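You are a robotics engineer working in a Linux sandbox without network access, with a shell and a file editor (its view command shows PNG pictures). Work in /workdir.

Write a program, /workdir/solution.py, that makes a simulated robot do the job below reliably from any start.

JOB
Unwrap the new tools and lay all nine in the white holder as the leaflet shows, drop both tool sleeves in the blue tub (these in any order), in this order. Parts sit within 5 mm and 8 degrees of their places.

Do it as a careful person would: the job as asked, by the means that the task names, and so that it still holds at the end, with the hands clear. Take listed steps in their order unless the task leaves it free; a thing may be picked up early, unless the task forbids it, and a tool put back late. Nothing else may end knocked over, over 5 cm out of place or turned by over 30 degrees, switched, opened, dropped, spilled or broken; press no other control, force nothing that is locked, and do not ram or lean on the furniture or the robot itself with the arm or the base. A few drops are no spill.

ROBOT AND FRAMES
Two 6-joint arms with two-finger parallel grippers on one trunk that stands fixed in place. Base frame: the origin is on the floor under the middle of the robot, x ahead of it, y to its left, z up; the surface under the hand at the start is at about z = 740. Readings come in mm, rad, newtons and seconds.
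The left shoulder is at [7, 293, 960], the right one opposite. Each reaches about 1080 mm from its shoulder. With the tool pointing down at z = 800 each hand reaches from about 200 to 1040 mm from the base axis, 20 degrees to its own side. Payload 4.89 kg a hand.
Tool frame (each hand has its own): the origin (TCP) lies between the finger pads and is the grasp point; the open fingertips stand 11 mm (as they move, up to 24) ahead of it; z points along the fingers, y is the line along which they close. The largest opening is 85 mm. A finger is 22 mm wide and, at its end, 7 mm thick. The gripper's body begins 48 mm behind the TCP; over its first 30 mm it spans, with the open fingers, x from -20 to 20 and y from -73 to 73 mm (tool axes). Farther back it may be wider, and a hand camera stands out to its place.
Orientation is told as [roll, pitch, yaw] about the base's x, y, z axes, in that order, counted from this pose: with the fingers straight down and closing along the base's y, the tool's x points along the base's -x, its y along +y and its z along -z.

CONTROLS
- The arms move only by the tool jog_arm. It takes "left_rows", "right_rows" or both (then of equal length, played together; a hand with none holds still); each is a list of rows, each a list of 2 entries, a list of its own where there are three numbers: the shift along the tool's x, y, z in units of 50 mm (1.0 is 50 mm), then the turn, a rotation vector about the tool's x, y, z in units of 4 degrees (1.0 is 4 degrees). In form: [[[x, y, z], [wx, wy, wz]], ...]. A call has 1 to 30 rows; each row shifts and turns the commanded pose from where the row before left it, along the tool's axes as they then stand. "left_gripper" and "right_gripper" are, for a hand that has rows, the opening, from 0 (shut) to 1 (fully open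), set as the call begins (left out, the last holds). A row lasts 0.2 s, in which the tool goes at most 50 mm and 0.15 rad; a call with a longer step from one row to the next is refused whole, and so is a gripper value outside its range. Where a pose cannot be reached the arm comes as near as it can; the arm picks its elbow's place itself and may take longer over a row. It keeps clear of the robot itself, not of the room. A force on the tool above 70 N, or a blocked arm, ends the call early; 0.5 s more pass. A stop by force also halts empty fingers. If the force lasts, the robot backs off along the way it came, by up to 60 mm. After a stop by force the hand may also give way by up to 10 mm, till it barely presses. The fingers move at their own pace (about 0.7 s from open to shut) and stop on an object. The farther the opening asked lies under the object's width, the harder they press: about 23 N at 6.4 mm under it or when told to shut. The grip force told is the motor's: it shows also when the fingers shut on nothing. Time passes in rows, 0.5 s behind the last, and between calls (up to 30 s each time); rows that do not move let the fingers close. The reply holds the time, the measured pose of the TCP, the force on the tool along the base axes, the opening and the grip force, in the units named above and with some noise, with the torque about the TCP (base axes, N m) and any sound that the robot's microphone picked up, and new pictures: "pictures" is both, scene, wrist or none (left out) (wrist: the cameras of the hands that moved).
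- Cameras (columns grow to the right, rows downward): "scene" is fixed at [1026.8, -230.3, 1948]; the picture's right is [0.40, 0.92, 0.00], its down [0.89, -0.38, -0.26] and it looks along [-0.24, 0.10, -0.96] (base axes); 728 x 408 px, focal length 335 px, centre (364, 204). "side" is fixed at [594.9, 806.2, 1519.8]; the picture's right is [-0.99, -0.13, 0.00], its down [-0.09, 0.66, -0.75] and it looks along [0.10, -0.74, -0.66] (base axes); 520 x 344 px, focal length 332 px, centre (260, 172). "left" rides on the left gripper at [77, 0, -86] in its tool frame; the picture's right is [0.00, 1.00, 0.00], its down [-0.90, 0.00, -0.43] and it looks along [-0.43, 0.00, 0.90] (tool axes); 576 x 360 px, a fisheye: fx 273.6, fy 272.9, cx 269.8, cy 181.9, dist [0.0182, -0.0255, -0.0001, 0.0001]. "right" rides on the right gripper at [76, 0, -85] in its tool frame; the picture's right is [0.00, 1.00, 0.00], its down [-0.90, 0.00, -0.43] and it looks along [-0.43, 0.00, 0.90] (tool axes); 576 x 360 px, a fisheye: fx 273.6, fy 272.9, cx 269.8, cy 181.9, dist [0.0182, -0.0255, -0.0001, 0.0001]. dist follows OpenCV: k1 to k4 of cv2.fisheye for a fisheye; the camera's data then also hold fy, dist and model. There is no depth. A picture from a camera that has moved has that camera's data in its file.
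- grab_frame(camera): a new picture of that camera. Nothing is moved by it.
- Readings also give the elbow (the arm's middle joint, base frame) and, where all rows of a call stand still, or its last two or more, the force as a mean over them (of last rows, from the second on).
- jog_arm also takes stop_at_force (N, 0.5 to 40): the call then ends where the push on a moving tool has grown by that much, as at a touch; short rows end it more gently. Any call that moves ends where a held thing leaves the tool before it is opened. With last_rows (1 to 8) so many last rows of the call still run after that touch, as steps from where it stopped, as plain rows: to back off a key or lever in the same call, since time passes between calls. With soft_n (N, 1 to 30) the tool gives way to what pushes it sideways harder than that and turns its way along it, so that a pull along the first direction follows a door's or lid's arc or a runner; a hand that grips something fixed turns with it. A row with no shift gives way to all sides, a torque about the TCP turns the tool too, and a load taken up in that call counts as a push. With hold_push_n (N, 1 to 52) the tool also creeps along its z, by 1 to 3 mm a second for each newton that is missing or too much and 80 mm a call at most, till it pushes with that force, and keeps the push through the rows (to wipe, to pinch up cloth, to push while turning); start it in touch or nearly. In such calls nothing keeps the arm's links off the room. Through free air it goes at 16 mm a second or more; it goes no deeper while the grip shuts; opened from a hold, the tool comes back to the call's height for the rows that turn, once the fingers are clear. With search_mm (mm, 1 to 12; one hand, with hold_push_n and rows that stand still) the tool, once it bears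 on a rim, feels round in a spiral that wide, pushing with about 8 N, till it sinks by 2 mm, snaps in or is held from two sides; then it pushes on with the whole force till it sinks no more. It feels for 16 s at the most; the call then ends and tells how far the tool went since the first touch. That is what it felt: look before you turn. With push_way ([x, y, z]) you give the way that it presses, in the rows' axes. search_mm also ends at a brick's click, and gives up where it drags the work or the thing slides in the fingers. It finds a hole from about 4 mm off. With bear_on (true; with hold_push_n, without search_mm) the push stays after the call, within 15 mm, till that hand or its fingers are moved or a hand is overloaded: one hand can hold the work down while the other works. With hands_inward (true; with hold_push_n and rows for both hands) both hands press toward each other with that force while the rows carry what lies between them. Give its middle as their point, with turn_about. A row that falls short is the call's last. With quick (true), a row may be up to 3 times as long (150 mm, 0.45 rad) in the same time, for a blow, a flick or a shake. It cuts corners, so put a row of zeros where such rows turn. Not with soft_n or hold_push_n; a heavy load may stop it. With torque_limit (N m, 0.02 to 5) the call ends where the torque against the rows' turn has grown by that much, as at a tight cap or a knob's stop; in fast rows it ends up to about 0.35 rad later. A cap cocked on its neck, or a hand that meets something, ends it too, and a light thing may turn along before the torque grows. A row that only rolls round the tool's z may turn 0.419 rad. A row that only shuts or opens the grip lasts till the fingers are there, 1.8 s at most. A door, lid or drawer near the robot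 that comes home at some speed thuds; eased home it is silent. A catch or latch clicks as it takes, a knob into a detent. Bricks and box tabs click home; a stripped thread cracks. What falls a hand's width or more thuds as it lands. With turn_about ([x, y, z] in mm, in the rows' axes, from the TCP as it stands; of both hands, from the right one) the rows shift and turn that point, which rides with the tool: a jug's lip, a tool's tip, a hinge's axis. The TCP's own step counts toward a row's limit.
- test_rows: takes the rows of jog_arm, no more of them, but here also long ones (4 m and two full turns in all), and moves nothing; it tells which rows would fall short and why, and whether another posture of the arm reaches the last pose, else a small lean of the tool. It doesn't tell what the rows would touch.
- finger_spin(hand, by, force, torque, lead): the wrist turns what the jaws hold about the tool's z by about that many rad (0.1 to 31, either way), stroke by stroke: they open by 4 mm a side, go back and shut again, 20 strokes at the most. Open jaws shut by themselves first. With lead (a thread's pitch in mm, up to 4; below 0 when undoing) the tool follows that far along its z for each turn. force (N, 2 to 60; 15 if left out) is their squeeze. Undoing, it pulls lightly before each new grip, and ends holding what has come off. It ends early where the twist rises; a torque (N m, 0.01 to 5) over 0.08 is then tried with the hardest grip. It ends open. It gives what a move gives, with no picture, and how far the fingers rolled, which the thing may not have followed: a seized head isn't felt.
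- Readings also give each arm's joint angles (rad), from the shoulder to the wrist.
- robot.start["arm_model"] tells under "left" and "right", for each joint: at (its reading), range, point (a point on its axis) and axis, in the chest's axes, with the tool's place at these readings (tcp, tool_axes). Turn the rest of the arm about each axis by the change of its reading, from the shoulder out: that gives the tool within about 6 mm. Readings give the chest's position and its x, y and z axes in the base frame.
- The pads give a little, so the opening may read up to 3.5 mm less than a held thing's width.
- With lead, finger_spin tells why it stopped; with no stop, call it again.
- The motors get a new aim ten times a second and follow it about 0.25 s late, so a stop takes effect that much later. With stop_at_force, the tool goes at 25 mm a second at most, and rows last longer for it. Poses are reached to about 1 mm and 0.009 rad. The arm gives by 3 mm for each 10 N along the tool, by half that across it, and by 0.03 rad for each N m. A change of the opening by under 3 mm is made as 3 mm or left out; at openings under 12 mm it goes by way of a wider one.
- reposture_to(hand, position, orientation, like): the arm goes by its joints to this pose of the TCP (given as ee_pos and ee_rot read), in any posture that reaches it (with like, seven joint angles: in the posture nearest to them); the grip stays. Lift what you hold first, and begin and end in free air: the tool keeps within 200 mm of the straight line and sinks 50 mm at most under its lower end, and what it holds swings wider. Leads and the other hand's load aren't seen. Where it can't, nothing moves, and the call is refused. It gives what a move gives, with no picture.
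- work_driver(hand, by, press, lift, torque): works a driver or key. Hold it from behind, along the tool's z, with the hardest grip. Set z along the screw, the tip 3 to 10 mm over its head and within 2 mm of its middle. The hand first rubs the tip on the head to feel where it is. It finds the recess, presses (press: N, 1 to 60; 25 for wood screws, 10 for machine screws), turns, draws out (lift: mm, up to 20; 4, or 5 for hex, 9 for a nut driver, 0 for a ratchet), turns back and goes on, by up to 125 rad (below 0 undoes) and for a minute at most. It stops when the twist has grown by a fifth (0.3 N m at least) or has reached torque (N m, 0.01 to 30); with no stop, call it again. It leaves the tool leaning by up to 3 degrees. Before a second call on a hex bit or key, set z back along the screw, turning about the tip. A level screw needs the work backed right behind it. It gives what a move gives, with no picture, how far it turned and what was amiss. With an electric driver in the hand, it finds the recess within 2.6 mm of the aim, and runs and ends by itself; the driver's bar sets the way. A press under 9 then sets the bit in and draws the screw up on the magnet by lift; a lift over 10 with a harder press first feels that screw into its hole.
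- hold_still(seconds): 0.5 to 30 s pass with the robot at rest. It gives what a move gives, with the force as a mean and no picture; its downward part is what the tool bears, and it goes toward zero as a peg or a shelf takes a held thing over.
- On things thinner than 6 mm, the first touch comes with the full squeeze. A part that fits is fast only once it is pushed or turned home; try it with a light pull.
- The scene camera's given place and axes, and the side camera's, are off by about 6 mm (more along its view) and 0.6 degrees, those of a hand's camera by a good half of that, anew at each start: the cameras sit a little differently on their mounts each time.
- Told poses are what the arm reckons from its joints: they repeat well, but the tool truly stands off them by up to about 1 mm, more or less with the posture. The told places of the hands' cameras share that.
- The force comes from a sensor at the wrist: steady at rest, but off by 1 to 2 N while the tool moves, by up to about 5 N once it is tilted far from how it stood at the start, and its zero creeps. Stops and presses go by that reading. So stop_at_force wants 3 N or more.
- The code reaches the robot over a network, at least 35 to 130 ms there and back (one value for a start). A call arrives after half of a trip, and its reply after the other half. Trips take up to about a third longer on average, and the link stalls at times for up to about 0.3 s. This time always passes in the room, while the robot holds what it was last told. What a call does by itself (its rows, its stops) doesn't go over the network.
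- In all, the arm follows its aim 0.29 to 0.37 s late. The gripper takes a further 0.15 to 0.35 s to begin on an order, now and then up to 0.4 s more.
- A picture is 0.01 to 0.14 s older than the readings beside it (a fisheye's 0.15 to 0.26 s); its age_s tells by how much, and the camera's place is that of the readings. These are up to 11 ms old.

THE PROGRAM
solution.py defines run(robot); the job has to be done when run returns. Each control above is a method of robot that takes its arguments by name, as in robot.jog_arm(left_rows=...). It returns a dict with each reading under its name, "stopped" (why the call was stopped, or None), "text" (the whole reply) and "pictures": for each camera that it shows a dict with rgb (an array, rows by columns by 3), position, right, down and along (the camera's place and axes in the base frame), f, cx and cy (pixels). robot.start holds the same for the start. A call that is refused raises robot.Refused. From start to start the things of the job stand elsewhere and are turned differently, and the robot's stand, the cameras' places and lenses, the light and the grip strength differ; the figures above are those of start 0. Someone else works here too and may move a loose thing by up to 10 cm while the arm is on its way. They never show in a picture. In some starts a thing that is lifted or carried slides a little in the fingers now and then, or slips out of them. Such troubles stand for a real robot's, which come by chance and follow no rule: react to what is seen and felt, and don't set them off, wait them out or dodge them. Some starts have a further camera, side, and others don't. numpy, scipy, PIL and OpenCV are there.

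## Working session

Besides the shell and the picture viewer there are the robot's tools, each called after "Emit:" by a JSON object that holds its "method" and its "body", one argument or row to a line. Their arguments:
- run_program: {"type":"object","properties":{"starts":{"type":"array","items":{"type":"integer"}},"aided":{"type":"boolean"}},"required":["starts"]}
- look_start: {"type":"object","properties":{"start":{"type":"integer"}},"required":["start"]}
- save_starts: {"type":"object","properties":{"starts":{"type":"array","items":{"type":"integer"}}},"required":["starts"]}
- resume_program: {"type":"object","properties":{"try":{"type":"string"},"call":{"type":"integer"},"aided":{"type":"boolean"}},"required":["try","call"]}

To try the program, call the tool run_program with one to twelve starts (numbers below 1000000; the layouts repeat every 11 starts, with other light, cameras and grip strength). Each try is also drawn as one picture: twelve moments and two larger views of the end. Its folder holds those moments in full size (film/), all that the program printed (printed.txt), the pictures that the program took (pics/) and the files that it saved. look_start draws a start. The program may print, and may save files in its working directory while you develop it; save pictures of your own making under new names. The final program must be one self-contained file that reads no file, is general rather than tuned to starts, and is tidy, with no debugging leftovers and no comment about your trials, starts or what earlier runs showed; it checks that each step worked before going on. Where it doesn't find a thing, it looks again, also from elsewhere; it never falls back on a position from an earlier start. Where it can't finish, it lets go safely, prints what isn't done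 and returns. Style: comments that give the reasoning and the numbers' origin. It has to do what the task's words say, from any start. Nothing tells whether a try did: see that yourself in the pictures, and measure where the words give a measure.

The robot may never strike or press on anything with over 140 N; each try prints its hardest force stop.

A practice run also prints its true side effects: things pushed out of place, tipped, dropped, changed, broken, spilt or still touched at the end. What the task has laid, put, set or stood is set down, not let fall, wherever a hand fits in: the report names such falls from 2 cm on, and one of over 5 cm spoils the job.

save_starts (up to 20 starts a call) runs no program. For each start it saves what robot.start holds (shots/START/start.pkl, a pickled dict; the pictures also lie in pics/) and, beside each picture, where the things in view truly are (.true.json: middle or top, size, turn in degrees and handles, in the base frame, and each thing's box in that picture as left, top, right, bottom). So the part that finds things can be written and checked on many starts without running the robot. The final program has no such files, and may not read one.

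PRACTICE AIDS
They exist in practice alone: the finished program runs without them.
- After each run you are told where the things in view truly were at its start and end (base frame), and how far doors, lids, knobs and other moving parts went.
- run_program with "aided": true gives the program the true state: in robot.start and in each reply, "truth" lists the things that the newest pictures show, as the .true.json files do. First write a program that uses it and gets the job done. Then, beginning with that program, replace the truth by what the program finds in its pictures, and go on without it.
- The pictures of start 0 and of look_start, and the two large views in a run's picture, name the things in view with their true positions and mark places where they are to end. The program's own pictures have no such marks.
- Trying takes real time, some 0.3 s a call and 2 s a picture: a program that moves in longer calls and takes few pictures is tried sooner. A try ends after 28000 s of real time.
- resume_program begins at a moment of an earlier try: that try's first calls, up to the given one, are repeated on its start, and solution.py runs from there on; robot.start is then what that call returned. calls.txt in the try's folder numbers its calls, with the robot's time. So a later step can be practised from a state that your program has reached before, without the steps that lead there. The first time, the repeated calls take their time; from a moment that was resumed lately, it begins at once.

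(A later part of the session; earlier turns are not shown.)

```bash
cd /workdir && cat src/10_core.py src/20_view.py src/30_holder.py
```

```text
"""Unwrap two tools, lay nine tools in the white holder, then drop both sleeves in the blue tub.

Everything is found with the two wrist cameras. The holder is screwed down, so it doubles as a
calibration target for them. Each part is found by its colour and outline, looked at again just
before the grip, measured in the hand, set down by touch and measured once more in its place.

Lengths are in mm and angles in degrees. A pose is [x, y, z, roll, pitch, yaw] in the base frame.
"""
import math
from contextlib import suppress
from dataclasses import dataclass
from functools import cache
from itertools import islice, product

import cv2
import numpy as np
from numpy.lib.stride_tricks import sliding_window_view
from scipy.ndimage import map_coordinates, maximum_filter1d
from scipy.optimize import least_squares
from scipy.spatial.transform import Rotation

# ----------------------------------------------------------------------------------------------
# Geometry
# ----------------------------------------------------------------------------------------------

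DOWN = np.diag([-1.0, 1.0, -1.0])  # the tool's axes at roll = pitch = yaw = 0
UP = np.array([0.0, 0.0, 1.0])


def pose(position, yaw=0.0, pitch=0.0, roll=0.0):
    return np.array([*position, roll, pitch, yaw], float)


def axes(p):
    return Rotation.from_euler('xyz', p[3:], degrees=True).as_matrix()


def apply(p, points):
    """Points given in the frame of pose p, in the base frame."""
    return np.asarray(points, float) @ axes(p).T + p[:3]


def local(p, points):
    return (np.asarray(points, float) - p[:3]) @ axes(p)


def from_axes(position, matrix, yaw_near):
    """The pose with these axes, its yaw counted on from yaw_near without a jump of 360."""
    roll, pitch, yaw = Rotation.from_matrix(matrix).as_euler('xyz', degrees=True)
    return pose(position, yaw_near + wrap(yaw - yaw_near), pitch, roll)


def compose(p, q):
    """Pose q, given in the frame of pose p, in the base frame."""
    return from_axes(apply(p, q[:3]), axes(p) @ axes(q), p[5] + q[5])


def inverse(p):
    return from_axes(local(p, np.zeros(3)), axes(p).T, -p[5])


def level(p):
    return pose(p[:3], p[5])


def raised(p, height):
    return p + [0, 0, height, 0, 0, 0]


def wrap(angle, period=360.0):
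    return (angle + period / 2) % period - period / 2


def heading(yaw):
    return np.array([math.cos(math.radians(yaw)), math.sin(math.radians(yaw)), 0.0])


def bearing(vector):
    return math.degrees(math.atan2(vector[1], vector[0]))


def apart(a, b):
    """Distance as seen from above."""
    return math.hypot(a[0] - b[0], a[1] - b[1])


def ramp(value, zero, one):
    return np.clip((value - zero) / (one - zero), 0, 1)


def blur(image, sigma):
    return cv2.GaussianBlur(image, (0, 0), sigma)


def block(xs, ys, zs):
    return np.array([(x, y, z) for x in xs for y in ys for z in zs], float)


def fingertip(opening):
    """How far the fingertips stand ahead of the TCP. They swing on 57 mm links, which gives the
    stated 11 mm when open and just under 25 mm when shut."""
    return math.sqrt(57.15 ** 2 - (opening / 2 - 4.9) ** 2) - 32.04


def gripper_blocks(opening):
    """The gripper as convex blocks in the tool frame: pad, finger and links of each side, palm."""
    tip, half = fingertip(opening), opening / 2
    blocks = [block((-20, 20), (-40, 40), (-100, -60))]
    for s in (-1, 1):
        root = block((-11, 11), (s * half, s * (half + 15)), [tip - 38])
        knuckle = block((-12, 12), (s * half, s * (half + 31)), (tip - 46, tip - 60))
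        blocks += [np.vstack([block((-11, 11), (s * half, s * (half + 7)), [tip]), root]),
                   np.vstack([root, knuckle]),
                   np.vstack([knuckle, block((-20, 20), (s * 5, s * 60), [-85])])]
    return blocks


# ----------------------------------------------------------------------------------------------
# Pictures
# ----------------------------------------------------------------------------------------------

# Hue and saturation of the coloured things once the holder's plate is taken as white, and how far
# the hue may stray: about half of the way to the next colour in the room.
COLOURS = {'red': (32, 0.8, 11), 'orange': (52, 1.1, 12), 'cream': (71, 0.17, 9),
           'yellow': (78, 0.5, 14), 'bristle': (70, 0.3, 30), 'green': (165, 0.58, 22),
           'teal': (-150, 0.36, 20), 'blue': (-109, 0.8, 20), 'tub': (-109, 0.42, 18)}


class View:
    """One wrist picture with its camera, corrected by `fix` (3 shifts, 3 turns, camera axes)."""

    def __init__(self, picture, tool, opening, fix, white):
        self.picture, self.tool = picture, tool
        self.rgb = blur(picture['rgb'].astype(np.float32), 0.6) / white.astype(np.float32)
        self.grey = self.rgb.mean(2)
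        self.maps = {}
        self.correct(fix)
        # Usable are the pixels inside the lens's circle that the gripper doesn't cover.
        free = np.zeros(self.grey.shape, np.uint8)
        centre = (round(picture['cx']), round(picture['cy']))
        cv2.circle(free, centre, round(1.03 * picture['f']), 1, -1)
        for corners in gripper_blocks(opening):
            pixels = self.project(apply(tool, corners @ DOWN))
            cv2.fillConvexPoly(free, cv2.convexHull(pixels.round().astype(np.int32)), 0)
        self.free = cv2.erode(free, np.ones((5, 5), np.uint8), borderValue=0).astype(np.float32)

    def correct(self, fix):
        told = np.stack([self.picture[k] for k in ('right', 'down', 'along')], 1)
        told = Rotation.from_matrix(told).as_matrix()  # the told axes are rounded
        self.origin = self.picture['position'] + told @ fix[:3]
        self.axes = told @ Rotation.from_rotvec(fix[3:], degrees=True).as_matrix()

    def project(self, points):
        """Pixels (column, row) of base-frame points, by OpenCV's fisheye model."""
        c = self.picture
        x, y, z = np.moveaxis((points - self.origin) @ self.axes, -1, 0)
        radius = np.hypot(x, y) + 1e-9
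        angle = np.arctan2(radius, z)
        # Beyond 1.3 rad, well outside the picture, the polynomial would fold back.
        bend = np.polyval([*c['dist'][::-1], 1], np.minimum(angle, 1.3) ** 2)
        scale = angle * bend / radius
        return np.stack([c['cx'] + c['f'] * x * scale, c['cy'] + c['fy'] * y * scale], -1)

    def sample(self, image, pixels):
        return map_coordinates(image, [pixels[..., 1], pixels[..., 0]], order=1, mode='nearest')

    def strength(self, name):
        """How much each pixel looks like a colour or material, from 0 to 1."""
        if name not in self.maps:
            if name in COLOURS:
                self.maps[name] = self.colour(*COLOURS[name])
            else:
                self.maps[name] = getattr(self, name)()
        return self.maps[name]

    def colour(self, hue, saturation, tolerance):
        red, green, blue = np.moveaxis(self.rgb / (self.grey + 8)[..., None], -1, 0)
        a, b = 0.866 * (red - green), (red + green) / 2 - blue
        c, s, _ = heading(hue)
        along, across = a * c + b * s, abs(b * c - a * s)
        allowed = 0.03 + np.maximum(along, 0) * math.tan(math.radians(tolerance))
        match = ramp(along / saturation, 0.2, 0.8) * ramp(across / allowed, 1.3, 0.7)
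        return match.astype(np.float32)

    def slopes(self):
        level = np.log(self.grey + 15)
        return cv2.Sobel(level, cv2.CV_32F, 1, 0) / 8, cv2.Sobel(level, cv2.CV_32F, 0, 1) / 8

    def steel(self):
        """Polished steel has no colour of its own, but is bordered and crossed by hard edges."""
        return ramp(np.hypot(*self.slopes()), 0.03, 0.09)

    def scrub(self):
        """A vegetable brush from close by, even in the hand's shadow: a teal base, or bristle
        tips that are speckled in every direction (a wall or an edge changes in only one)."""
        x, y = self.slopes()
        xx, xy, yy = blur(x * x, 2), blur(x * y, 2), blur(y * y, 2)
        weakest = np.sqrt(np.maximum((xx + yy) / 2 - np.hypot((xx - yy) / 2, xy), 0))
        return np.maximum(ramp(weakest, 0.008, 0.024), self.strength('teal'))

    def tips(self):
        """A vegetable brush's beige top is redder than its base, its pocket and the table. This
        is a level without a zero, of use only as a difference; dark specks are closed first."""
        red = cv2.morphologyEx(self.rgb[..., 0], cv2.MORPH_CLOSE, np.ones((3, 3)))
        return 2 * np.log(red + 15)

    def film(self):
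        """A sleeve is colourless and, even in shade, over 1.5 times as bright as the table,
        which makes up the darker part of a picture's colourless pixels."""
        red, _, blue = np.moveaxis(self.rgb, -1, 0)
        level, colourless = np.minimum(red, blue), abs(red - blue) < 0.18 * self.grey
        table = np.percentile(level[(self.free > 0) & colourless], 40)
        return ramp(level / table, 1.25, 1.5) * ramp((red - blue) / (self.grey + 1), 0.25, 0.12)

    def overhead(self, image, points):
        """A picture's values at a grid of base-frame points, and where they are really seen."""
        pixels = self.project(points).astype(np.float32)
        seen = cv2.remap(self.free, pixels, None, cv2.INTER_LINEAR) > 0.99
        return cv2.remap(image, pixels, None, cv2.INTER_LINEAR), seen

    def profiles(self, image, pixels, normals, offsets):
        """The image along short lines through pixels, and whether each line is wholly seen."""
        lines = pixels[:, None] + normals[:, None] * offsets[..., None]
        return self.sample(image, lines), self.sample(self.free, lines).min(1) > 0.99


def grid(frame, xs, ys, step):
    """Base-frame points of a level grid over the ranges xs, ys of a frame; rows run along x."""
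    x, y = np.meshgrid(np.arange(*xs, step), np.arange(*ys, step), indexing='ij')
    return apply(frame, np.stack([x, y, 0 * x], -1))


# ----------------------------------------------------------------------------------------------
# The holder. Its frame lies in the middle of the plate's top face, x ahead and y to the left.
# Its sizes were measured in close pictures.
# ----------------------------------------------------------------------------------------------

PLATE = (136.0, 279.0)  # half length, half width
PLATE_THICKNESS = 10.0
RINGS = [(65.2, 224.2, 45.0), (65.2, 128.2, 45.0), (65.2, 32.3, 45.0), (69.2, -53.6, 24.5)]
POCKET_WALL_Y, POCKET_DIVIDER_X = -217.3, 44.5
WALL_HEIGHT = 7.0  # of rings and pockets


def holder_marks():
    """Points on the holder's dark walls (ridges) and on the plate's edge, with their normals."""
    marks = []
    middle = WALL_HEIGHT / 2  # a wall's outline is centred on this height from any side
    for x, y, radius in RINGS:
        for angle in range(0, 360, 10 if radius > 30 else 20):
            c, s, _ = heading(angle)
            if abs(s) < 0.88:  # where two rings meet they can't be told apart
                marks.append((x + radius * c, y + radius * s, middle, c, s, 0, True))
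    for x in (-115, -100, -85, -70, -25, -10, 10, 25, 100, 110, 120):
        marks.append((x, POCKET_WALL_Y, middle, 0, 1, 0, True))
    for s in (-1, 1):
        marks += [(s * POCKET_DIVIDER_X, y, middle, 1, 0, 0, True) for y in (-234, -244, -254)]
        marks += [(s * PLATE[0], y, 0, s, 0, 0, False) for y in range(-180, 251, 20)]
    marks += [(x, PLATE[1], 0, 0, 1, 0, False) for x in range(-110, 111, 20)]
    marks = np.array(marks, float)
    return marks[:, :3], marks[:, 3:6], marks[:, 6] > 0


def search_holder(views, height):
    """The holder's rough pose and a score up to 1, by matching a drawing of it from above."""
    step = 4.0
    points = grid(pose((0, 0, height)), (250, 1250), (-750, 850), step)

    def contrast(image):  # keeps walls and edges, drops the lighting
        return np.tanh((blur(image, 1.0) - blur(image, 4.0)) / 0.12)

    total, count = 0, 0
    for view in views:
        grey, seen = view.overhead(view.grey, points)
        seen = cv2.erode(seen.astype(np.float32), np.ones((7, 7)))
        total, count = total + contrast(np.log(grey + 5)) * seen, count + seen
    scene = (total / np.maximum(count, 1)).astype(np.float32)

    sheet = grid(pose((0, 0, 0)), (-200, 201), (-340, 341), step)
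    best = (None, 0.0)
    for yaw in np.arange(-15, 15.1, 1.5):
        x, y, _ = np.moveaxis(local(pose((0, 0, 0), yaw), sheet), -1, 0)
        wall = np.min([abs(np.hypot(x - cx, y - cy) - r) for cx, cy, r in RINGS]
                      + [abs(y - POCKET_WALL_Y)], 0)
        drawing = ((abs(x) < PLATE[0]) & (abs(y) < PLATE[1])) * ramp(wall, 0, 5)
        match = cv2.matchTemplate(scene, contrast(drawing.astype(np.float32)), cv2.TM_CCORR_NORMED)
        _, score, _, (column, row) = cv2.minMaxLoc(match)
        if score > best[1]:
            centre = points[row + sheet.shape[0] // 2, column + sheet.shape[1] // 2]
            best = (pose(centre, yaw), score)
    return best


def measure_marks(view, holder, slack):
    """Finds the holder's marks within `slack` mm of where they should be in a view. Returns their
    indices, the pixels found and the picture directions along which they were measured."""
    points, normals, ridge = holder_marks()
    points, normals = apply(holder, points), normals @ axes(holder).T
    pixels = view.project(points)
    tangent = view.project(points + np.cross(normals, UP)) - pixels
    across = tangent[:, ::-1] * [1, -1] / (np.linalg.norm(tangent, axis=1)[:, None] + 1e-9)
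    scale = ((view.project(points + normals) - pixels) * across).sum(1)
    across *= np.sign(scale)[:, None]
    wall = 4 * view.picture['f'] / np.linalg.norm(points - view.origin, axis=1)
    reach = slack * abs(scale) + wall + 2
    along = np.linspace(-1, 1, 61)
    grey, seen = view.profiles(view.grey + 1, pixels, across, reach[:, None] * along)
    first, last = grey[:, :5].mean(1)[:, None], grey[:, -5:].mean(1)[:, None]

    # A wall is a dark band between two stretches of equally bright plate.
    shade = grey / (first + (last - first) * (along + 1) / 2)
    dark = ramp(shade, 0.82, 0.62)
    wall_at = (dark * along).sum(1) / (dark.sum(1) + 1e-9)
    is_wall = (shade.min(1) < 0.7) & (abs(np.log(first / last)[:, 0]) < 0.35)
    # An edge is a step down to the table; only edges whose side face is hidden are sharp.
    bright = ramp((grey - last) / np.maximum(first - last, 1), 0.3, 0.7)
    edge_at = bright.mean(1) * 2 - 1
    is_edge = (last < 0.7 * first)[:, 0] & (((points - view.origin) * normals).sum(1) > 5)

    found = np.flatnonzero(seen & np.where(ridge, is_wall, is_edge))
    pixels = pixels + across * (np.where(ridge, wall_at, edge_at) * reach)[:, None]
    return found, pixels[found], across[found]


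def fit_holder(views, holder, fix, slacks):
    """Fits the holder's place and the camera's correction together; views with the hand turned
    tell the two apart. Returns both and the number of marks that agree within a pixel."""
    points = holder_marks()[0]
    spread = np.array([4, 4, 6, 0.5, 0.5, 0.5])  # how far a wrist camera sits off, as stated
    state = np.r_[holder[[0, 1, 5]], fix]

    def unpack(state):
        for view in views:
            view.correct(state[3:])
        return pose((state[0], state[1], holder[2]), state[2])

    for slack in slacks:
        found = [measure_marks(view, unpack(state), slack) for view in views]

        def misses(state):
            marks = apply(unpack(state), points)
            return np.concatenate([((view.project(marks[i]) - pixels) * across).sum(1)
                                   for view, (i, pixels, across) in zip(views, found)]
                                  + [0.5 * state[3:] / spread])

        state = least_squares(misses, state, loss='soft_l1', f_scale=0.5, max_nfev=12).x
    return unpack(state), state[3:], int((abs(misses(state)[:-6]) < 1).sum())


def plate_colour(views, holder):
    """The camera's colour cast, from the bare strip down the middle of the white plate."""
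    strip = grid(holder, (-40, 11), (-80, 260), 10.0)
    colours = [rgb[seen] for rgb, seen in (view.overhead(view.rgb, strip) for view in views)]
    colours = np.vstack(colours) + 1
    return np.median(colours / colours.mean(1, keepdims=True), 0)
```

```bash
cd /workdir && cat src/40_parts.py src/45_sleeves.py
```

```text
# ----------------------------------------------------------------------------------------------
# The parts. A part's frame lies in the middle of its box, with x from the handle to the head.
# Shapes were measured in close pictures; each is a list of (look, corners of a convex piece).
# A piece without a look is not measured: a ferrule mirrors the room, a brush's head is ragged.
# ----------------------------------------------------------------------------------------------

@dataclass
class Kind:
    shape: list
    size: tuple          # length, width, height
    rest: tuple          # the height of its middle over the table, and its pitch, as it lies there
    period: int = 360    # the turn after which it looks the same
    mark: tuple = None   # a piece whose colour must show too, lest something else be taken for it
    shaded: list = None  # its shape in the hand's shadow, where that needs another look
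    grip: tuple = ()     # where the fingertips end on it (x, z)
    width: float = 0     # what the fingers read there
    opening: float = 0   # the opening with which they come down


def oval(x, z, length, width, count=24):
    angle = np.linspace(0, 2 * math.pi, count, endpoint=False)
    return np.stack([x + length * np.cos(angle), width * np.sin(angle), z + 0 * angle], 1)


def loft(look, sections):
    return [(look, np.vstack(pair)) for pair in zip(sections, sections[1:])]


def flat(look, thickness, sections):
    """A flat bar through sections given as (x, half width) or (x, half width, height)."""
    return loft(look, [block([x], (-y, y), sum(z) + np.array([-0.5, 0.5]) * thickness)
                       for x, y, *z in sections])


def pot_brush(colour):
    handle = [oval(0, x, radius, radius, 16)[:, ::-1] for x, radius in
              ((-88, 9.3), (-60, 9.3), (-30, 9.2), (0, 8.3), (20, 7.4), (25, 5))]
    head = np.vstack([oval(62.5, -13, 34, 34), oval(62.5, 0, 41, 41), oval(62.5, 13, 34, 34)])
    return Kind(loft(colour, handle) + [(None, head)], (205, 80, 33), (14, -4),
                mark=('bristle', head), grip=(0, -11), width=18, opening=42)


def basting_brush(colour):
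    handle = ((-72.5, 3), (-69, 6.5), (-62, 8.8), (-52, 9.5), (-35, 8.2), (-20, 6.8), (-10, 6.8),
              (-4, 10), (2, 17), (9, 20.6), (26, 21))
    ferrule = flat(None, 12, ((26, 21.5), (44, 21.5)))
    bristles = flat('yellow', 9, ((44, 21), (74, 21)))
    return Kind(flat(colour, 11, handle) + ferrule + bristles, (147, 43, 12), (6, 0),
                mark=bristles[0], grip=(-18, -4.5), width=19.7, opening=36)


def ladle():
    handle = ((-108.5, 3, 17.5), (-103, 7.8, 17.5), (-90, 10, 17), (-60, 8.5, 14.5),
              (-30, 6.4, 10.5), (0, 5, 6), (30, 4.5, 0.5), (49, 7.8, -3))
    bowl = [oval(75.5, z, radius, radius) for z, radius in ((-2, 28.3), (-11, 23), (-19, 10))]
    return Kind(flat('steel', 3, handle) + [('steel', np.vstack(bowl))], (212, 56, 40), (6, -13),
                grip=(-3, -4), width=11, opening=36)


def vegetable_brush():
    top = np.vstack([oval(0, 4, 36, 22.3), oval(0, 11, 35, 21.5)])
    whole = np.vstack([oval(0, -11, 38.5, 24), oval(0, -1, 38.5, 24), oval(0, 12, 36, 22)])
    # The fingertips stay 8.5 mm over its underside, clear of a pocket's 7 mm walls.
    return Kind([('tips', top)], (77, 48, 24), (12, 0), 180, mark=('teal', whole),
                shaded=[('scrub', whole)], grip=(0, -3.5), width=46.4, opening=62)


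def tub():
    def rim(z, length, width):
        return np.vstack([oval(0, z, 14, 14, 12) + corner for corner in
                          block((14 - length, length - 14), (14 - width, width - 14), [0])])
    outer = np.vstack([rim(37.5, 135, 70), rim(-37.5, 131, 66)])
    ends = [outer[outer[:, 0] * side > 0] for side in (-1, 1)]
    # The middle is cut into short pieces, since a fisheye bends long edges.
    middle = [np.vstack([block([x], (-70, 70), [37.5]), block([x], (-66, 66), [-37.5])])
              for x in np.linspace(-121, 121, 7)]
    return Kind(loft('tub', [ends[0], *middle, ends[1]]), (270, 140, 75), (37.5, 0), 180)


def sleeve(sections):
    """A sleeve, from its closed tip to its mouth. It bulges up to 32 mm over the table."""
    length, width = 2 * np.array(sections[-1])
    return Kind(flat('film', 4, sections), (length, width, 52), (6, 0), opening=70)


POT_BRUSHES = ('orange pot brush', 'blue pot brush', 'green pot brush')
BASTING_BRUSHES = ('red basting brush', 'cream basting brush')
VEGETABLE_BRUSHES = ('vegetable brush 1', 'vegetable brush 2', 'vegetable brush 3')
SLEEVES = {'long sleeve': ('ladle',), 'short sleeve': BASTING_BRUSHES}  # and what each can hold
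KINDS = {
    **{name: pot_brush(name.split()[0]) for name in POT_BRUSHES},
    **{name: basting_brush(name.split()[0]) for name in BASTING_BRUSHES},
    **dict.fromkeys(VEGETABLE_BRUSHES, vegetable_brush()),
    'ladle': ladle(),
    'tub': tub(),
    'long sleeve': sleeve(((-120, 4), (-108, 13.5), (-96, 19.5), (-84, 22.5), (-20, 22.5),
                           (40, 22.5), (60, 35), (72, 38), (120, 39))),
    'short sleeve': sleeve(((-89, 2), (-77, 9), (-65, 15), (-53, 17.5), (-9, 17.5), (7, 26),
                            (19, 29), (89, 29.5))),
}

# Where the leaflet shows each part, in its order: the part's middle in the holder's frame. Heads
# are centred in their rings, the other brushes between their stops and walls.
PLACES = {
    **{name: (x - 62.5, y, 16) for name, (x, y, _) in zip(POT_BRUSHES, RINGS)},
    'ladle': (-7.3, RINGS[3][1], 20.5),
    **{name: (27.2, y, 13) for name, y in zip(BASTING_BRUSHES, (-120, -181))},
    **{name: (x, -245.5, 12) for name, x in zip(VEGETABLE_BRUSHES, (89, 0, -89))},
}


# ----------------------------------------------------------------------------------------------
# Finding a part: a rough search from above, then a fit of its outline
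# ----------------------------------------------------------------------------------------------

STEP = 2.0  # of the search's grid


def mosaic(views, look, area):
    """A look over a grid of points, less its usual level, as a mean of all views that see it."""
    total, count = np.zeros(area.shape[:2]), 0
    for view in views:
        values, seen = view.overhead(view.strength(look), area)
        if seen.any():
            total, count = total + (values - np.median(values[seen])) * seen, count + seen
    return (total / np.maximum(count, 1)).astype(np.float32)


def contrast_kernel(pieces, turned, half):
    """Weights that give the mean inside the pieces less the mean of a band just outside."""
    inside = np.zeros((2 * half + 1,) * 2, np.uint8)
    for corners in pieces:
        cells = (apply(turned, corners)[:, 1::-1] / STEP + half) * 16
        cv2.fillConvexPoly(inside, cv2.convexHull(cells.astype(np.int32)), 1, shift=4)
    disc = cv2.getStructuringElement(cv2.MORPH_ELLIPSE, (3, 3))
    band = cv2.dilate(inside, disc, iterations=5) - cv2.dilate(inside, disc, iterations=2)
    return (inside / inside.sum() - band / band.sum()).astype(np.float32)


def search(views, kind, area):
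    """Rough poses of a kind of part as (score, pose), best first. `area` is a grid of points."""
    look = kind.shape[0][0]
    layers = [(mosaic(views, look, area), [corners for own, corners in kind.shape if own == look])]
    if kind.mark:
        layers.append((mosaic(views, kind.mark[0], area), [kind.mark[1]]))
    half = math.ceil((math.hypot(*kind.size[:2]) / 2 + 12) / STEP)
    frame_yaw = bearing(area[1, 0] - area[0, 0])
    best, yaws = np.zeros(area.shape[:2], np.float32), np.zeros(area.shape[:2])
    for yaw in range(0, kind.period, 5):
        turned = pose((0, 0, 0), yaw - frame_yaw, kind.rest[1])
        score, *mark = (cv2.filter2D(scene, -1, contrast_kernel(pieces, turned, half), borderType=0)
                        for scene, pieces in layers)
        if mark:  # a vegetable brush shows just a sliver of its base
            score = score * ramp(mark[0], 0.005, 0.03) * (0.7 + 0.3 * mark[0])
        yaws[score > best] = yaw
        best = np.maximum(best, score)
    found = []
    while len(found) < 8 and best.max() > 0.2:
        row, column = np.unravel_index(best.argmax(), best.shape)
        found.append((float(best.max()), pose(area[row, column], yaws[row, column], kind.rest[1])))
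        cv2.circle(best, (int(column), int(row)), round(0.8 * kind.size[1] / STEP), 0, -1)
    return found


def outline(view, shape, at, look):
    """Points every 4 pixels along the outline of a shape's pieces with one look: where they lie
    on the part, and their outward directions in the picture."""
    hulls, cover = [], np.zeros(view.grey.shape, np.uint8)
    for own, corners in shape:
        pixels = view.project(apply(at, corners)).astype(np.float32)
        order = cv2.convexHull(pixels, returnPoints=False)[:, 0]
        cv2.fillConvexPoly(cover, (pixels[order] * 16).astype(np.int32), 1, shift=4)
        if own == look:
            hulls.append((corners[order], pixels[order]))
    points, normals, cover = [], [], cover.astype(np.float32)
    for corners, pixels in hulls:
        sides = np.roll(pixels, -1, 0) - pixels
        lengths = np.linalg.norm(sides, axis=1) + 1e-6
        ends = np.cumsum(lengths)
        marks = np.arange(0, ends[-1], 4.0)
        i = np.searchsorted(ends, marks)
        share = (1 - (ends[i] - marks) / lengths[i])[:, None]
        outward = (sides[:, ::-1] * [1, -1] / lengths[:, None])[i]
        keep = view.sample(cover, pixels[i] + share * sides[i] + 2.5 * outward) < 0.5
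        points.append((corners[i] + share * (np.roll(corners, -1, 0) - corners)[i])[keep])
        normals.append(outward[keep])
    return np.vstack(points), np.vstack(normals)


def outer_peak(rows):
    """For each entry, the highest entry of its row that lies five or more steps farther out."""
    highest = np.maximum.accumulate(rows[:, ::-1], 1)[:, ::-1]
    return np.pad(highest[:, 5:], ((0, 0), (0, 5)))


def measure_outline(view, shape, at, look, slack):
    """Looks for the part's edge within `slack` mm of each outline point. Returns the points, the
    pixels and directions of the edges found, and how many points were in sight at all."""
    points, normals = outline(view, shape, at, look)
    pixels = view.project(apply(at, points))
    reach = max(2.0, slack * view.picture['f'] / np.linalg.norm(at[:3] - view.origin))
    offsets = np.arange(-reach - 3, reach + 3.1, 0.5)
    image = 2 * np.log(view.grey + 15) if look == 'steel' else view.strength(look)
    values, seen = view.profiles(image, pixels, normals, offsets[None])
    means = sliding_window_view(values, 5, axis=1).mean(2)
    fall, where = means[:, :-6] - means[:, 6:], offsets[5:-5]
    if look == 'steel':  # of its many edges, bright or dark, the outermost is the outline
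        fall = abs(fall) / (1 + 10 * (outer_peak(abs(fall)) > 0.4))
    best = (fall * (1 - 0.3 * abs(where) / reach)).argmax(1).clip(1, len(where) - 2)
    before, peak, after = (fall[np.arange(len(best)), best + k] for k in (-1, 0, 1))
    curve = np.minimum(before - 2 * peak + after, -1e-3)
    shift = where[best] + 0.25 * np.clip((before - after) / curve, -2, 2)
    found = seen & (peak > 0.25)
    return points[found], (pixels + normals * shift[:, None])[found], normals[found], seen.sum()


def fit(views, shape, guess, spread, slack):
    """Fits a shape's outline to the views. `spread` tells how far it may be off the guess: along,
    across, up, in roll, pitch and yaw. Returns the pose, and the share of the outline in sight
    that agrees within 1.5 pixels (a glimpse of under 40 points counts as 40)."""
    looks = sorted({look for look, _ in shape if look})
    state, spread, frame = np.zeros(6), np.array(spread, float), axes(level(guess))

    def unpack(state):
        change = state * spread
        return guess + np.r_[frame @ change[:3], change[3:]]

    for limit in (slack, slack, slack / 2, min(slack, 2.5), min(slack, 2.0)):
        found = [(view, *measure_outline(view, shape, unpack(state), look, limit))
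                 for view in views for look in looks]

        def misses(state):
            at = unpack(state)
            return np.concatenate([((view.project(apply(at, points)) - pixels) * normals).sum(1)
                                   for view, points, pixels, normals, _ in found] + [state] * 4)

        # The solver's first step is as long as its starting point, so that must not be near 0.
        loss = 'soft_l1' if limit > 2.5 else 'cauchy'
        state = least_squares(lambda x: misses(x - 1), state + 1, loss=loss, max_nfev=10).x - 1
    agree = (abs(misses(state)[:-24]) < 1.5).sum()
    return unpack(state), agree / max(40, sum(in_sight for *_, in_sight in found))


# ----------------------------------------------------------------------------------------------
# Details of a sleeve, which bends too much for its outline's fit to tell them
# ----------------------------------------------------------------------------------------------

def film_end(view, frame, half_width):
    """The film that reaches to about a frame's origin from behind, as points (x, y) in it."""
    area = grid(frame, (-45, 30), (-half_width, half_width + 1), 1.0)
    film, seen = view.overhead(view.strength('film'), area)
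    _, labels = cv2.connectedComponents((film * seen > 0.5).astype(np.uint8))
    behind = labels[:15][labels[:15] > 0]
    if len(behind) < 60:
        raise Trouble('the end of the sleeve is not where its outline put it')
    return local(frame, area[labels == np.bincount(behind).argmax()])[:, :2]


def find_tip(view, kind, at):
    """Where to pinch the closed tip: 6 mm in, since the tool's handle begins 21 mm in at the
    earliest and a finger is 11 mm wide to either side."""
    frame = compose(at, pose((-kind.size[0] / 2, 0, -2), 180))
    x, y = film_end(view, frame, 40).T
    return pose(apply(frame, (x.max() - 6, y[x > x.max() - 14].mean(), 0)), at[5])


def snag_side(view, kind, at):
    """The side (1 left, -1 right, 0 neither) on which bristles poke through the film behind the
    mouth, while none show in the mouth itself. Such a brush comes along with its sleeve."""
    mouth = compose(at, pose((kind.size[0] / 2, 0, 0)))

    def yellow(xs, ys):
        values, seen = view.overhead(view.strength('yellow'), grid(mouth, xs, ys, 1.0))
        return (values * seen).sum()

    left, right = yellow((-40, 5), (20, 42)), yellow((-40, 5), (-42, -20))
    if max(left, right) < 15 or yellow((0, 25), (-15, 15)) > 100:  # in square mm
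        return 0
    return 1 if left > right else -1


def find_corner(view, kind, at, side):
    """Where to pinch a corner of the mouth: on its very end, so as to miss the brush inside."""
    frame = compose(at, pose((kind.size[0] / 2, 0, -2)))
    x, y = (film_end(view, frame, 45) * [1, side]).T
    edge = np.percentile(y[x > x.max() - 30], 99)
    return pose(apply(frame, (x[y > edge - 12].max() + 2, side * (edge - 3), 0)), at[5])


def film_at_tub(view, at, holder):
    """The film seen within the tub's rim, and that joined to it beyond the rim, as points."""
    length, width, height = KINDS['tub'].size
    rim = raised(at, height / 2)
    area = grid(rim, (-length, length), (-width - 60, width + 60), STEP)
    film, seen = view.overhead(view.strength('film'), area)
    x, y, _ = np.moveaxis(abs(local(rim, area)), -1, 0)
    beyond = np.maximum(x - length / 2, y - width / 2)
    # The white plate may lie right beside the tub, and must not be taken for film.
    ray = area - view.origin
    below = local(holder, area + ray * ((holder[2] - rim[2]) / ray[..., 2:]))
    plate = (abs(below[..., :2]) < np.add(PLATE, 12)).all(-1) & (beyond > 0)
    _, labels = cv2.connectedComponents(((film * seen > 0.5) & ~plate).astype(np.uint8))
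    joined = np.isin(labels, labels[beyond < -8]) & (labels > 0)
    return area[joined & (beyond < 0)], area[joined & (beyond > 6)]
```

```bash
cd /workdir && cat src/50_arm.py src/60_plan.py
```

```text
# ----------------------------------------------------------------------------------------------
# An arm
# ----------------------------------------------------------------------------------------------

class Trouble(Exception):
    """A step did not work. The caller frees the hand, looks again and tries anew."""


class Arm:
    # From arm_model: the tool's length, the wrist's middle link and its offset from the arm's
    # plane. The two long links add up to 817 mm; 805 leaves the elbow slightly bent.
    TOOL, WRIST, OFFSET, SPAN = 242.0, 100.0, 127.0, 805.0
    TURN = 170.0  # the last joint's range is 175 degrees either way

    def __init__(self, robot, side):
        self.robot, self.side = robot, side
        self.sign = 1 if side == 'left' else -1
        self.shoulder = (np.array(robot.start['chest position'])
                         + robot.start['arm_model'][side]['point'][0])
        self.fix, self.white = np.zeros(6), np.ones(3)
        self.holder = None  # as this arm measures it; the two arms' reckonings differ a little
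        self.shut = False
        self.read(robot.start)

    def read(self, reply):
        """Keeps the readings. The yaw counts whole turns as the wrist does, so that a move
        between two poses never winds it past its stop."""
        joints = reply[f'{self.side}_joint angles']
        wound = self.sign * math.degrees(joints[-1] - joints[0])
        roll, pitch, yaw = np.degrees(reply[f'{self.side}_ee_rot'])
        self.pose = pose(reply[f'{self.side}_ee_pos'], wound + wrap(yaw - wound), pitch, roll)
        self.width = reply[f'{self.side}_width']
        return reply

    @property
    def table(self):
        return self.holder[2] - PLATE_THICKNESS

    def stretch(self, tool):
        """For a tool pose: the distance that the two long links span, the arm's bearing, and
        the last joint's angle."""
        ahead, left, back = axes(tool).T
        wrist = tool[:3] + self.TOOL * back - self.shoulder
        aside = math.asin(min(1, self.OFFSET / math.hypot(*wrist[:2])))
        swing = bearing(wrist) + self.sign * math.degrees(aside)
        normal = heading(swing + 90)
        link = np.cross(normal, back)
        link *= self.WRIST / np.linalg.norm(link)
        span = np.linalg.norm(wrist - link + self.sign * self.OFFSET * normal)
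        twist = bearing((link @ ahead, -link @ left))
        return span, swing, tool[5] - swing + wrap(twist - tool[5] + swing)

    def reaches(self, tool):
        span, _, twist = self.stretch(tool)
        return span <= self.SPAN and abs(twist) <= self.TURN

    def drawn_in(self, tool):
        """The pose, moved toward the shoulder as far as the arm needs to reach it."""
        inward = np.r_[heading(bearing(self.shoulder - tool[:3])), 0, 0, 0]
        while self.stretch(tool)[0] > self.SPAN and apart(tool, self.shoulder) > 400:
            tool = tool + 4 * inward
        return tool

    def aimed(self, target, distance):
        """The tool pose `distance` short of a target, leant outward as far as the reach asks."""
        axis = heading(self.stretch(target)[1] - 90)
        for angle in range(0, 62, 2):
            leant = Rotation.from_rotvec(angle * axis, degrees=True).as_matrix() @ axes(target)
            tool = from_axes(target[:3] + distance * leant[:, 2], leant, target[5])
            if self.stretch(tool)[0] <= self.SPAN:
                break
        return tool

    def wound(self, tool, period=360, limit=180):
        """The pose with that yaw, of those `period` apart, which winds the wrist least."""
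        swing = self.stretch(tool)[1]
        return np.r_[tool[:5], swing + np.clip(wrap(tool[5] - swing, period), -limit, limit)]

    def jog(self, rows, opening, **options):
        if opening is not None:
            options[f'{self.side}_gripper'] = min(opening / 85, 1.0)
            self.shut = opening == 0
        return self.read(self.robot.jog_arm(**{f'{self.side}_rows': rows}, **options))['stopped']

    def rows(self, targets, step):
        """Straight lines through the targets, in rows of at most `step` mm and 7.5 degrees."""
        rows, start = [], self.pose
        for target in targets:
            change = target - start
            count = math.ceil(max(np.linalg.norm(change[:3]) / step,
                                  np.linalg.norm(change[3:]) / 7.5, 1))
            frames = [axes(start + change * i / count) @ DOWN for i in range(count + 1)]
            for before, after in zip(frames, frames[1:]):
                turn = Rotation.from_matrix(before.T @ after).as_rotvec(degrees=True)
                rows.append([(change[:3] @ before / count / 50).tolist(), (turn / 4).tolist()])
            start = target
        return rows

    def move(self, *targets, opening=None, step=40.0):
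        rows = self.rows(targets, step)
        for first in range(0, len(rows), 30):
            stopped = self.jog(rows[first:first + 30], opening)
            if stopped:
                raise Trouble(f'the {self.side} arm stopped: {stopped}')

    def feel(self, *targets, force=4.0):
        """Goes slowly through the poses, or until a touch. Returns how much of the way is left."""
        rows = self.rows(targets, 4.5)
        for first in range(0, len(rows), 30):
            if self.jog(rows[first:first + 30], None, stop_at_force=force):
                break
        return np.linalg.norm(self.pose[:3] - targets[-1][:3])

    def grip(self, opening):
        self.jog([[[0, 0, 0], [0, 0, 0]]], opening)

    def travel(self, target, opening=None):
        """Goes up, across and down. 130 mm over the table, the fingers clear the tub's rim."""
        height = max(self.table + 130, target[2])
        up, across = raised(self.pose, height - self.pose[2]), raised(target, height - target[2])
        ways = ([up] if height > self.pose[2] + 3 else []) + [across]
        ways += [target] if height > target[2] else []
        self.move(*map(self.drawn_in, ways), opening=opening)

    def look(self):
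        """A picture lags by up to 0.26 s, so the arm first rests for longer than that."""
        self.read(self.robot.hold_still(seconds=0.5))
        return self.view(self.robot.grab_frame(camera=self.side))

    def view(self, reply):
        return View(reply['pictures'][self.side], self.pose, self.width, self.fix, self.white)


# ----------------------------------------------------------------------------------------------
# Planning grips and ways. An obstacle is a box: (pose of its top's middle, length, width).
# ----------------------------------------------------------------------------------------------

def box(kind, at):
    return raised(level(at), kind.size[2] / 2), *kind.size[:2]


def fixtures(holder):
    """What stands fixed at the holder: its plate with the walls, the ladle's cradle (the highest
    fitting), and the leaflet, whose sheet leans back from 250 mm ahead of the plate's middle."""
    return [(raised(holder, WALL_HEIGHT), 2 * PLATE[0], 2 * PLATE[1]),
            (compose(holder, pose((-64, RINGS[3][1], 42))), 6, 34),
            (compose(holder, pose((350, 270, 25))), 200, 430),
            (compose(holder, pose((382, 270, 260))), 200, 430)]


def headroom(points, boxes, margin):
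    """How far a cloud of points (or each of several) must rise to clear all boxes by a margin."""
    rise = np.full(points.shape[:-1], -np.inf)
    for top, length, width in boxes:
        x, y, z = np.moveaxis(local(top, points), -1, 0)
        over = (abs(x) < length / 2 + margin) & (abs(y) < width / 2 + margin)
        rise = np.maximum(rise, np.where(over, margin - z, -np.inf))
    return rise.max(-1)


def cloud(pieces):
    """Points all over convex pieces: their corners, and points on the lines between them."""
    share = np.linspace(0, 0.5, 3)[:, None, None, None]
    points = np.vstack([(c * share + c[:, None] * (1 - share)).reshape(-1, 3) for c in pieces])
    return points[np.unique((points / 4).round(), axis=0, return_index=True)[1]]


@cache
def hand_cloud(opening):
    """The gripper with its camera and wrist, in the frame of the tool's pose."""
    camera, wrist = block((55, 102), (-24, 24), (-115, -68)), block(*[(-45, 45)] * 2, (-260, -100))
    return cloud(gripper_blocks(opening) + [camera, wrist]) @ DOWN


@cache
def part_cloud(name):
    kind = KINDS[name]
    return cloud([corners[::1 + len(corners) // 25] for _, corners in kind.shaded or kind.shape])


@dataclass
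class Grip:
    tool: np.ndarray  # the tool's pose as the fingers close
    width: float
    opening: float


def grip_at(arm, kind, at, turn=0, pitch=0, roll=0):
    """A grip with the hand turned from the part's direction and leant; across a turn of 90
    degrees it spans the part's length. The fingertips stay 1.2 mm over the table."""
    width, opening = (kind.width, kind.opening) if turn % 180 == 0 else (kind.size[0] - 1.5, 85)
    tips = apply(at, (kind.grip[0], 0, 0)) + kind.grip[1] * UP
    tool = arm.wound(pose(tips, at[5] + turn, pitch, roll))
    tool = compose(tool, pose(fingertip(width) * UP))
    lowest = min(apply(tool, hand_cloud(w))[:, 2].min() for w in (width, opening))
    return Grip(raised(tool, max(0, arm.table + 1.2 - lowest)), width, opening)


def is_free(arm, tool, opening, boxes, margin=4.0):
    """Whether the hand fits in there, and can reach it and rise from it."""
    return (arm.reaches(tool) and arm.reaches(raised(tool, 50))
            and headroom(apply(tool, hand_cloud(opening)), boxes, margin) <= 0)


def upright_grip(arm, kind, at, boxes, margin=4.0):
    """The grip for laying a part in the holder: straight down, the camera over the handle."""
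    grips = [grip_at(arm, kind, at, turn) for turn in range(0, 360, kind.period)]
    grips = [grip for grip in grips if is_free(arm, grip.tool, grip.opening, boxes, margin)]
    return min(grips, key=lambda grip: abs(grip.tool[5]), default=None)


def other_grips(arm, kind, at, boxes):
    """Grips for a part that is out of reach, cramped or awkwardly turned, the plainest first.
    Pitch leaves the pads flat on the part and so counts for less than roll."""
    turns = (0, 180, 90, 270) if kind.size[0] < 80 else (0, 180)

    def cost(choice):
        turn, pitch, roll = choice
        return abs(pitch) + 3 * abs(roll) + turn % 180 / 4 + abs(wrap(at[5] + turn)) / 20

    for turn, pitch, roll in sorted(product(turns, range(-64, 65, 8), range(-15, 16, 5)), key=cost):
        grip = grip_at(arm, kind, at, turn, pitch, roll)
        if is_free(arm, grip.tool, grip.opening, boxes):
            yield grip


def free_spots(arm, name, at, boxes):
    """Places on the table near a part, from which it could be taken upright, the nearest first."""
    kind, steps = KINDS[name], range(-280, 281, 40)
    choices = product(steps, steps, (0, -45, 45))
    for x, y, turn in sorted(choices, key=lambda c: math.hypot(*c)):
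        spot = pose((at[0] + x, at[1] + y, arm.table + kind.rest[0]), at[5] + turn, kind.rest[1])
        points = apply(spot, part_cloud(name))
        inside = local(arm.holder, points)
        # The table ends 180 mm short of the plate's middle and 610 mm to either side of it.
        if (inside[:, 0].min() > -160 and abs(inside[:, 1]).max() < 580
                and headroom(points, boxes, 18) <= 0):
            grip = upright_grip(arm, kind, spot, boxes, 14)
            if grip and arm.stretch(grip.tool)[0] < arm.SPAN - 30:
                yield spot


def carry_way(arm, name, held, end, boxes):
    """Tool poses that carry a part to over the pose `end`. A part may slip out at any time, so it
    is kept low: 42 mm over the table, which clears all that lies loose there, and higher only
    over higher things. Of a straight way and two round a corner, the lowest is taken."""
    points = np.vstack([apply(held, part_cloud(name)), hand_cloud(round(arm.width))])
    start, ways = arm.pose, []
    for share in ((0.5, 0.5), (0, 1), (1, 0)):
        corner = start + (end - start) * np.r_[share, [0.5] * 4]
        way = np.vstack([np.linspace(a, b, 2 + int(max(apart(a, b) / 18, abs(a - b)[3:].max() / 6)))
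                         [:-1] for a, b in ((start, corner), (corner, end))] + [end])
        clouds = np.array([apply(tool, points) for tool in way])
        heights = way[:, 2] + np.maximum(headroom(clouds, boxes, 9),
                                         arm.table + 42 - clouds[..., 2].min(1))
        way[:, 2] = maximum_filter1d(heights, 5)  # up early and down late: the arm cuts corners
        ways.append(way)
    return min(ways, key=lambda way: way[:, 2].max() + 0.5 * len(way))
```

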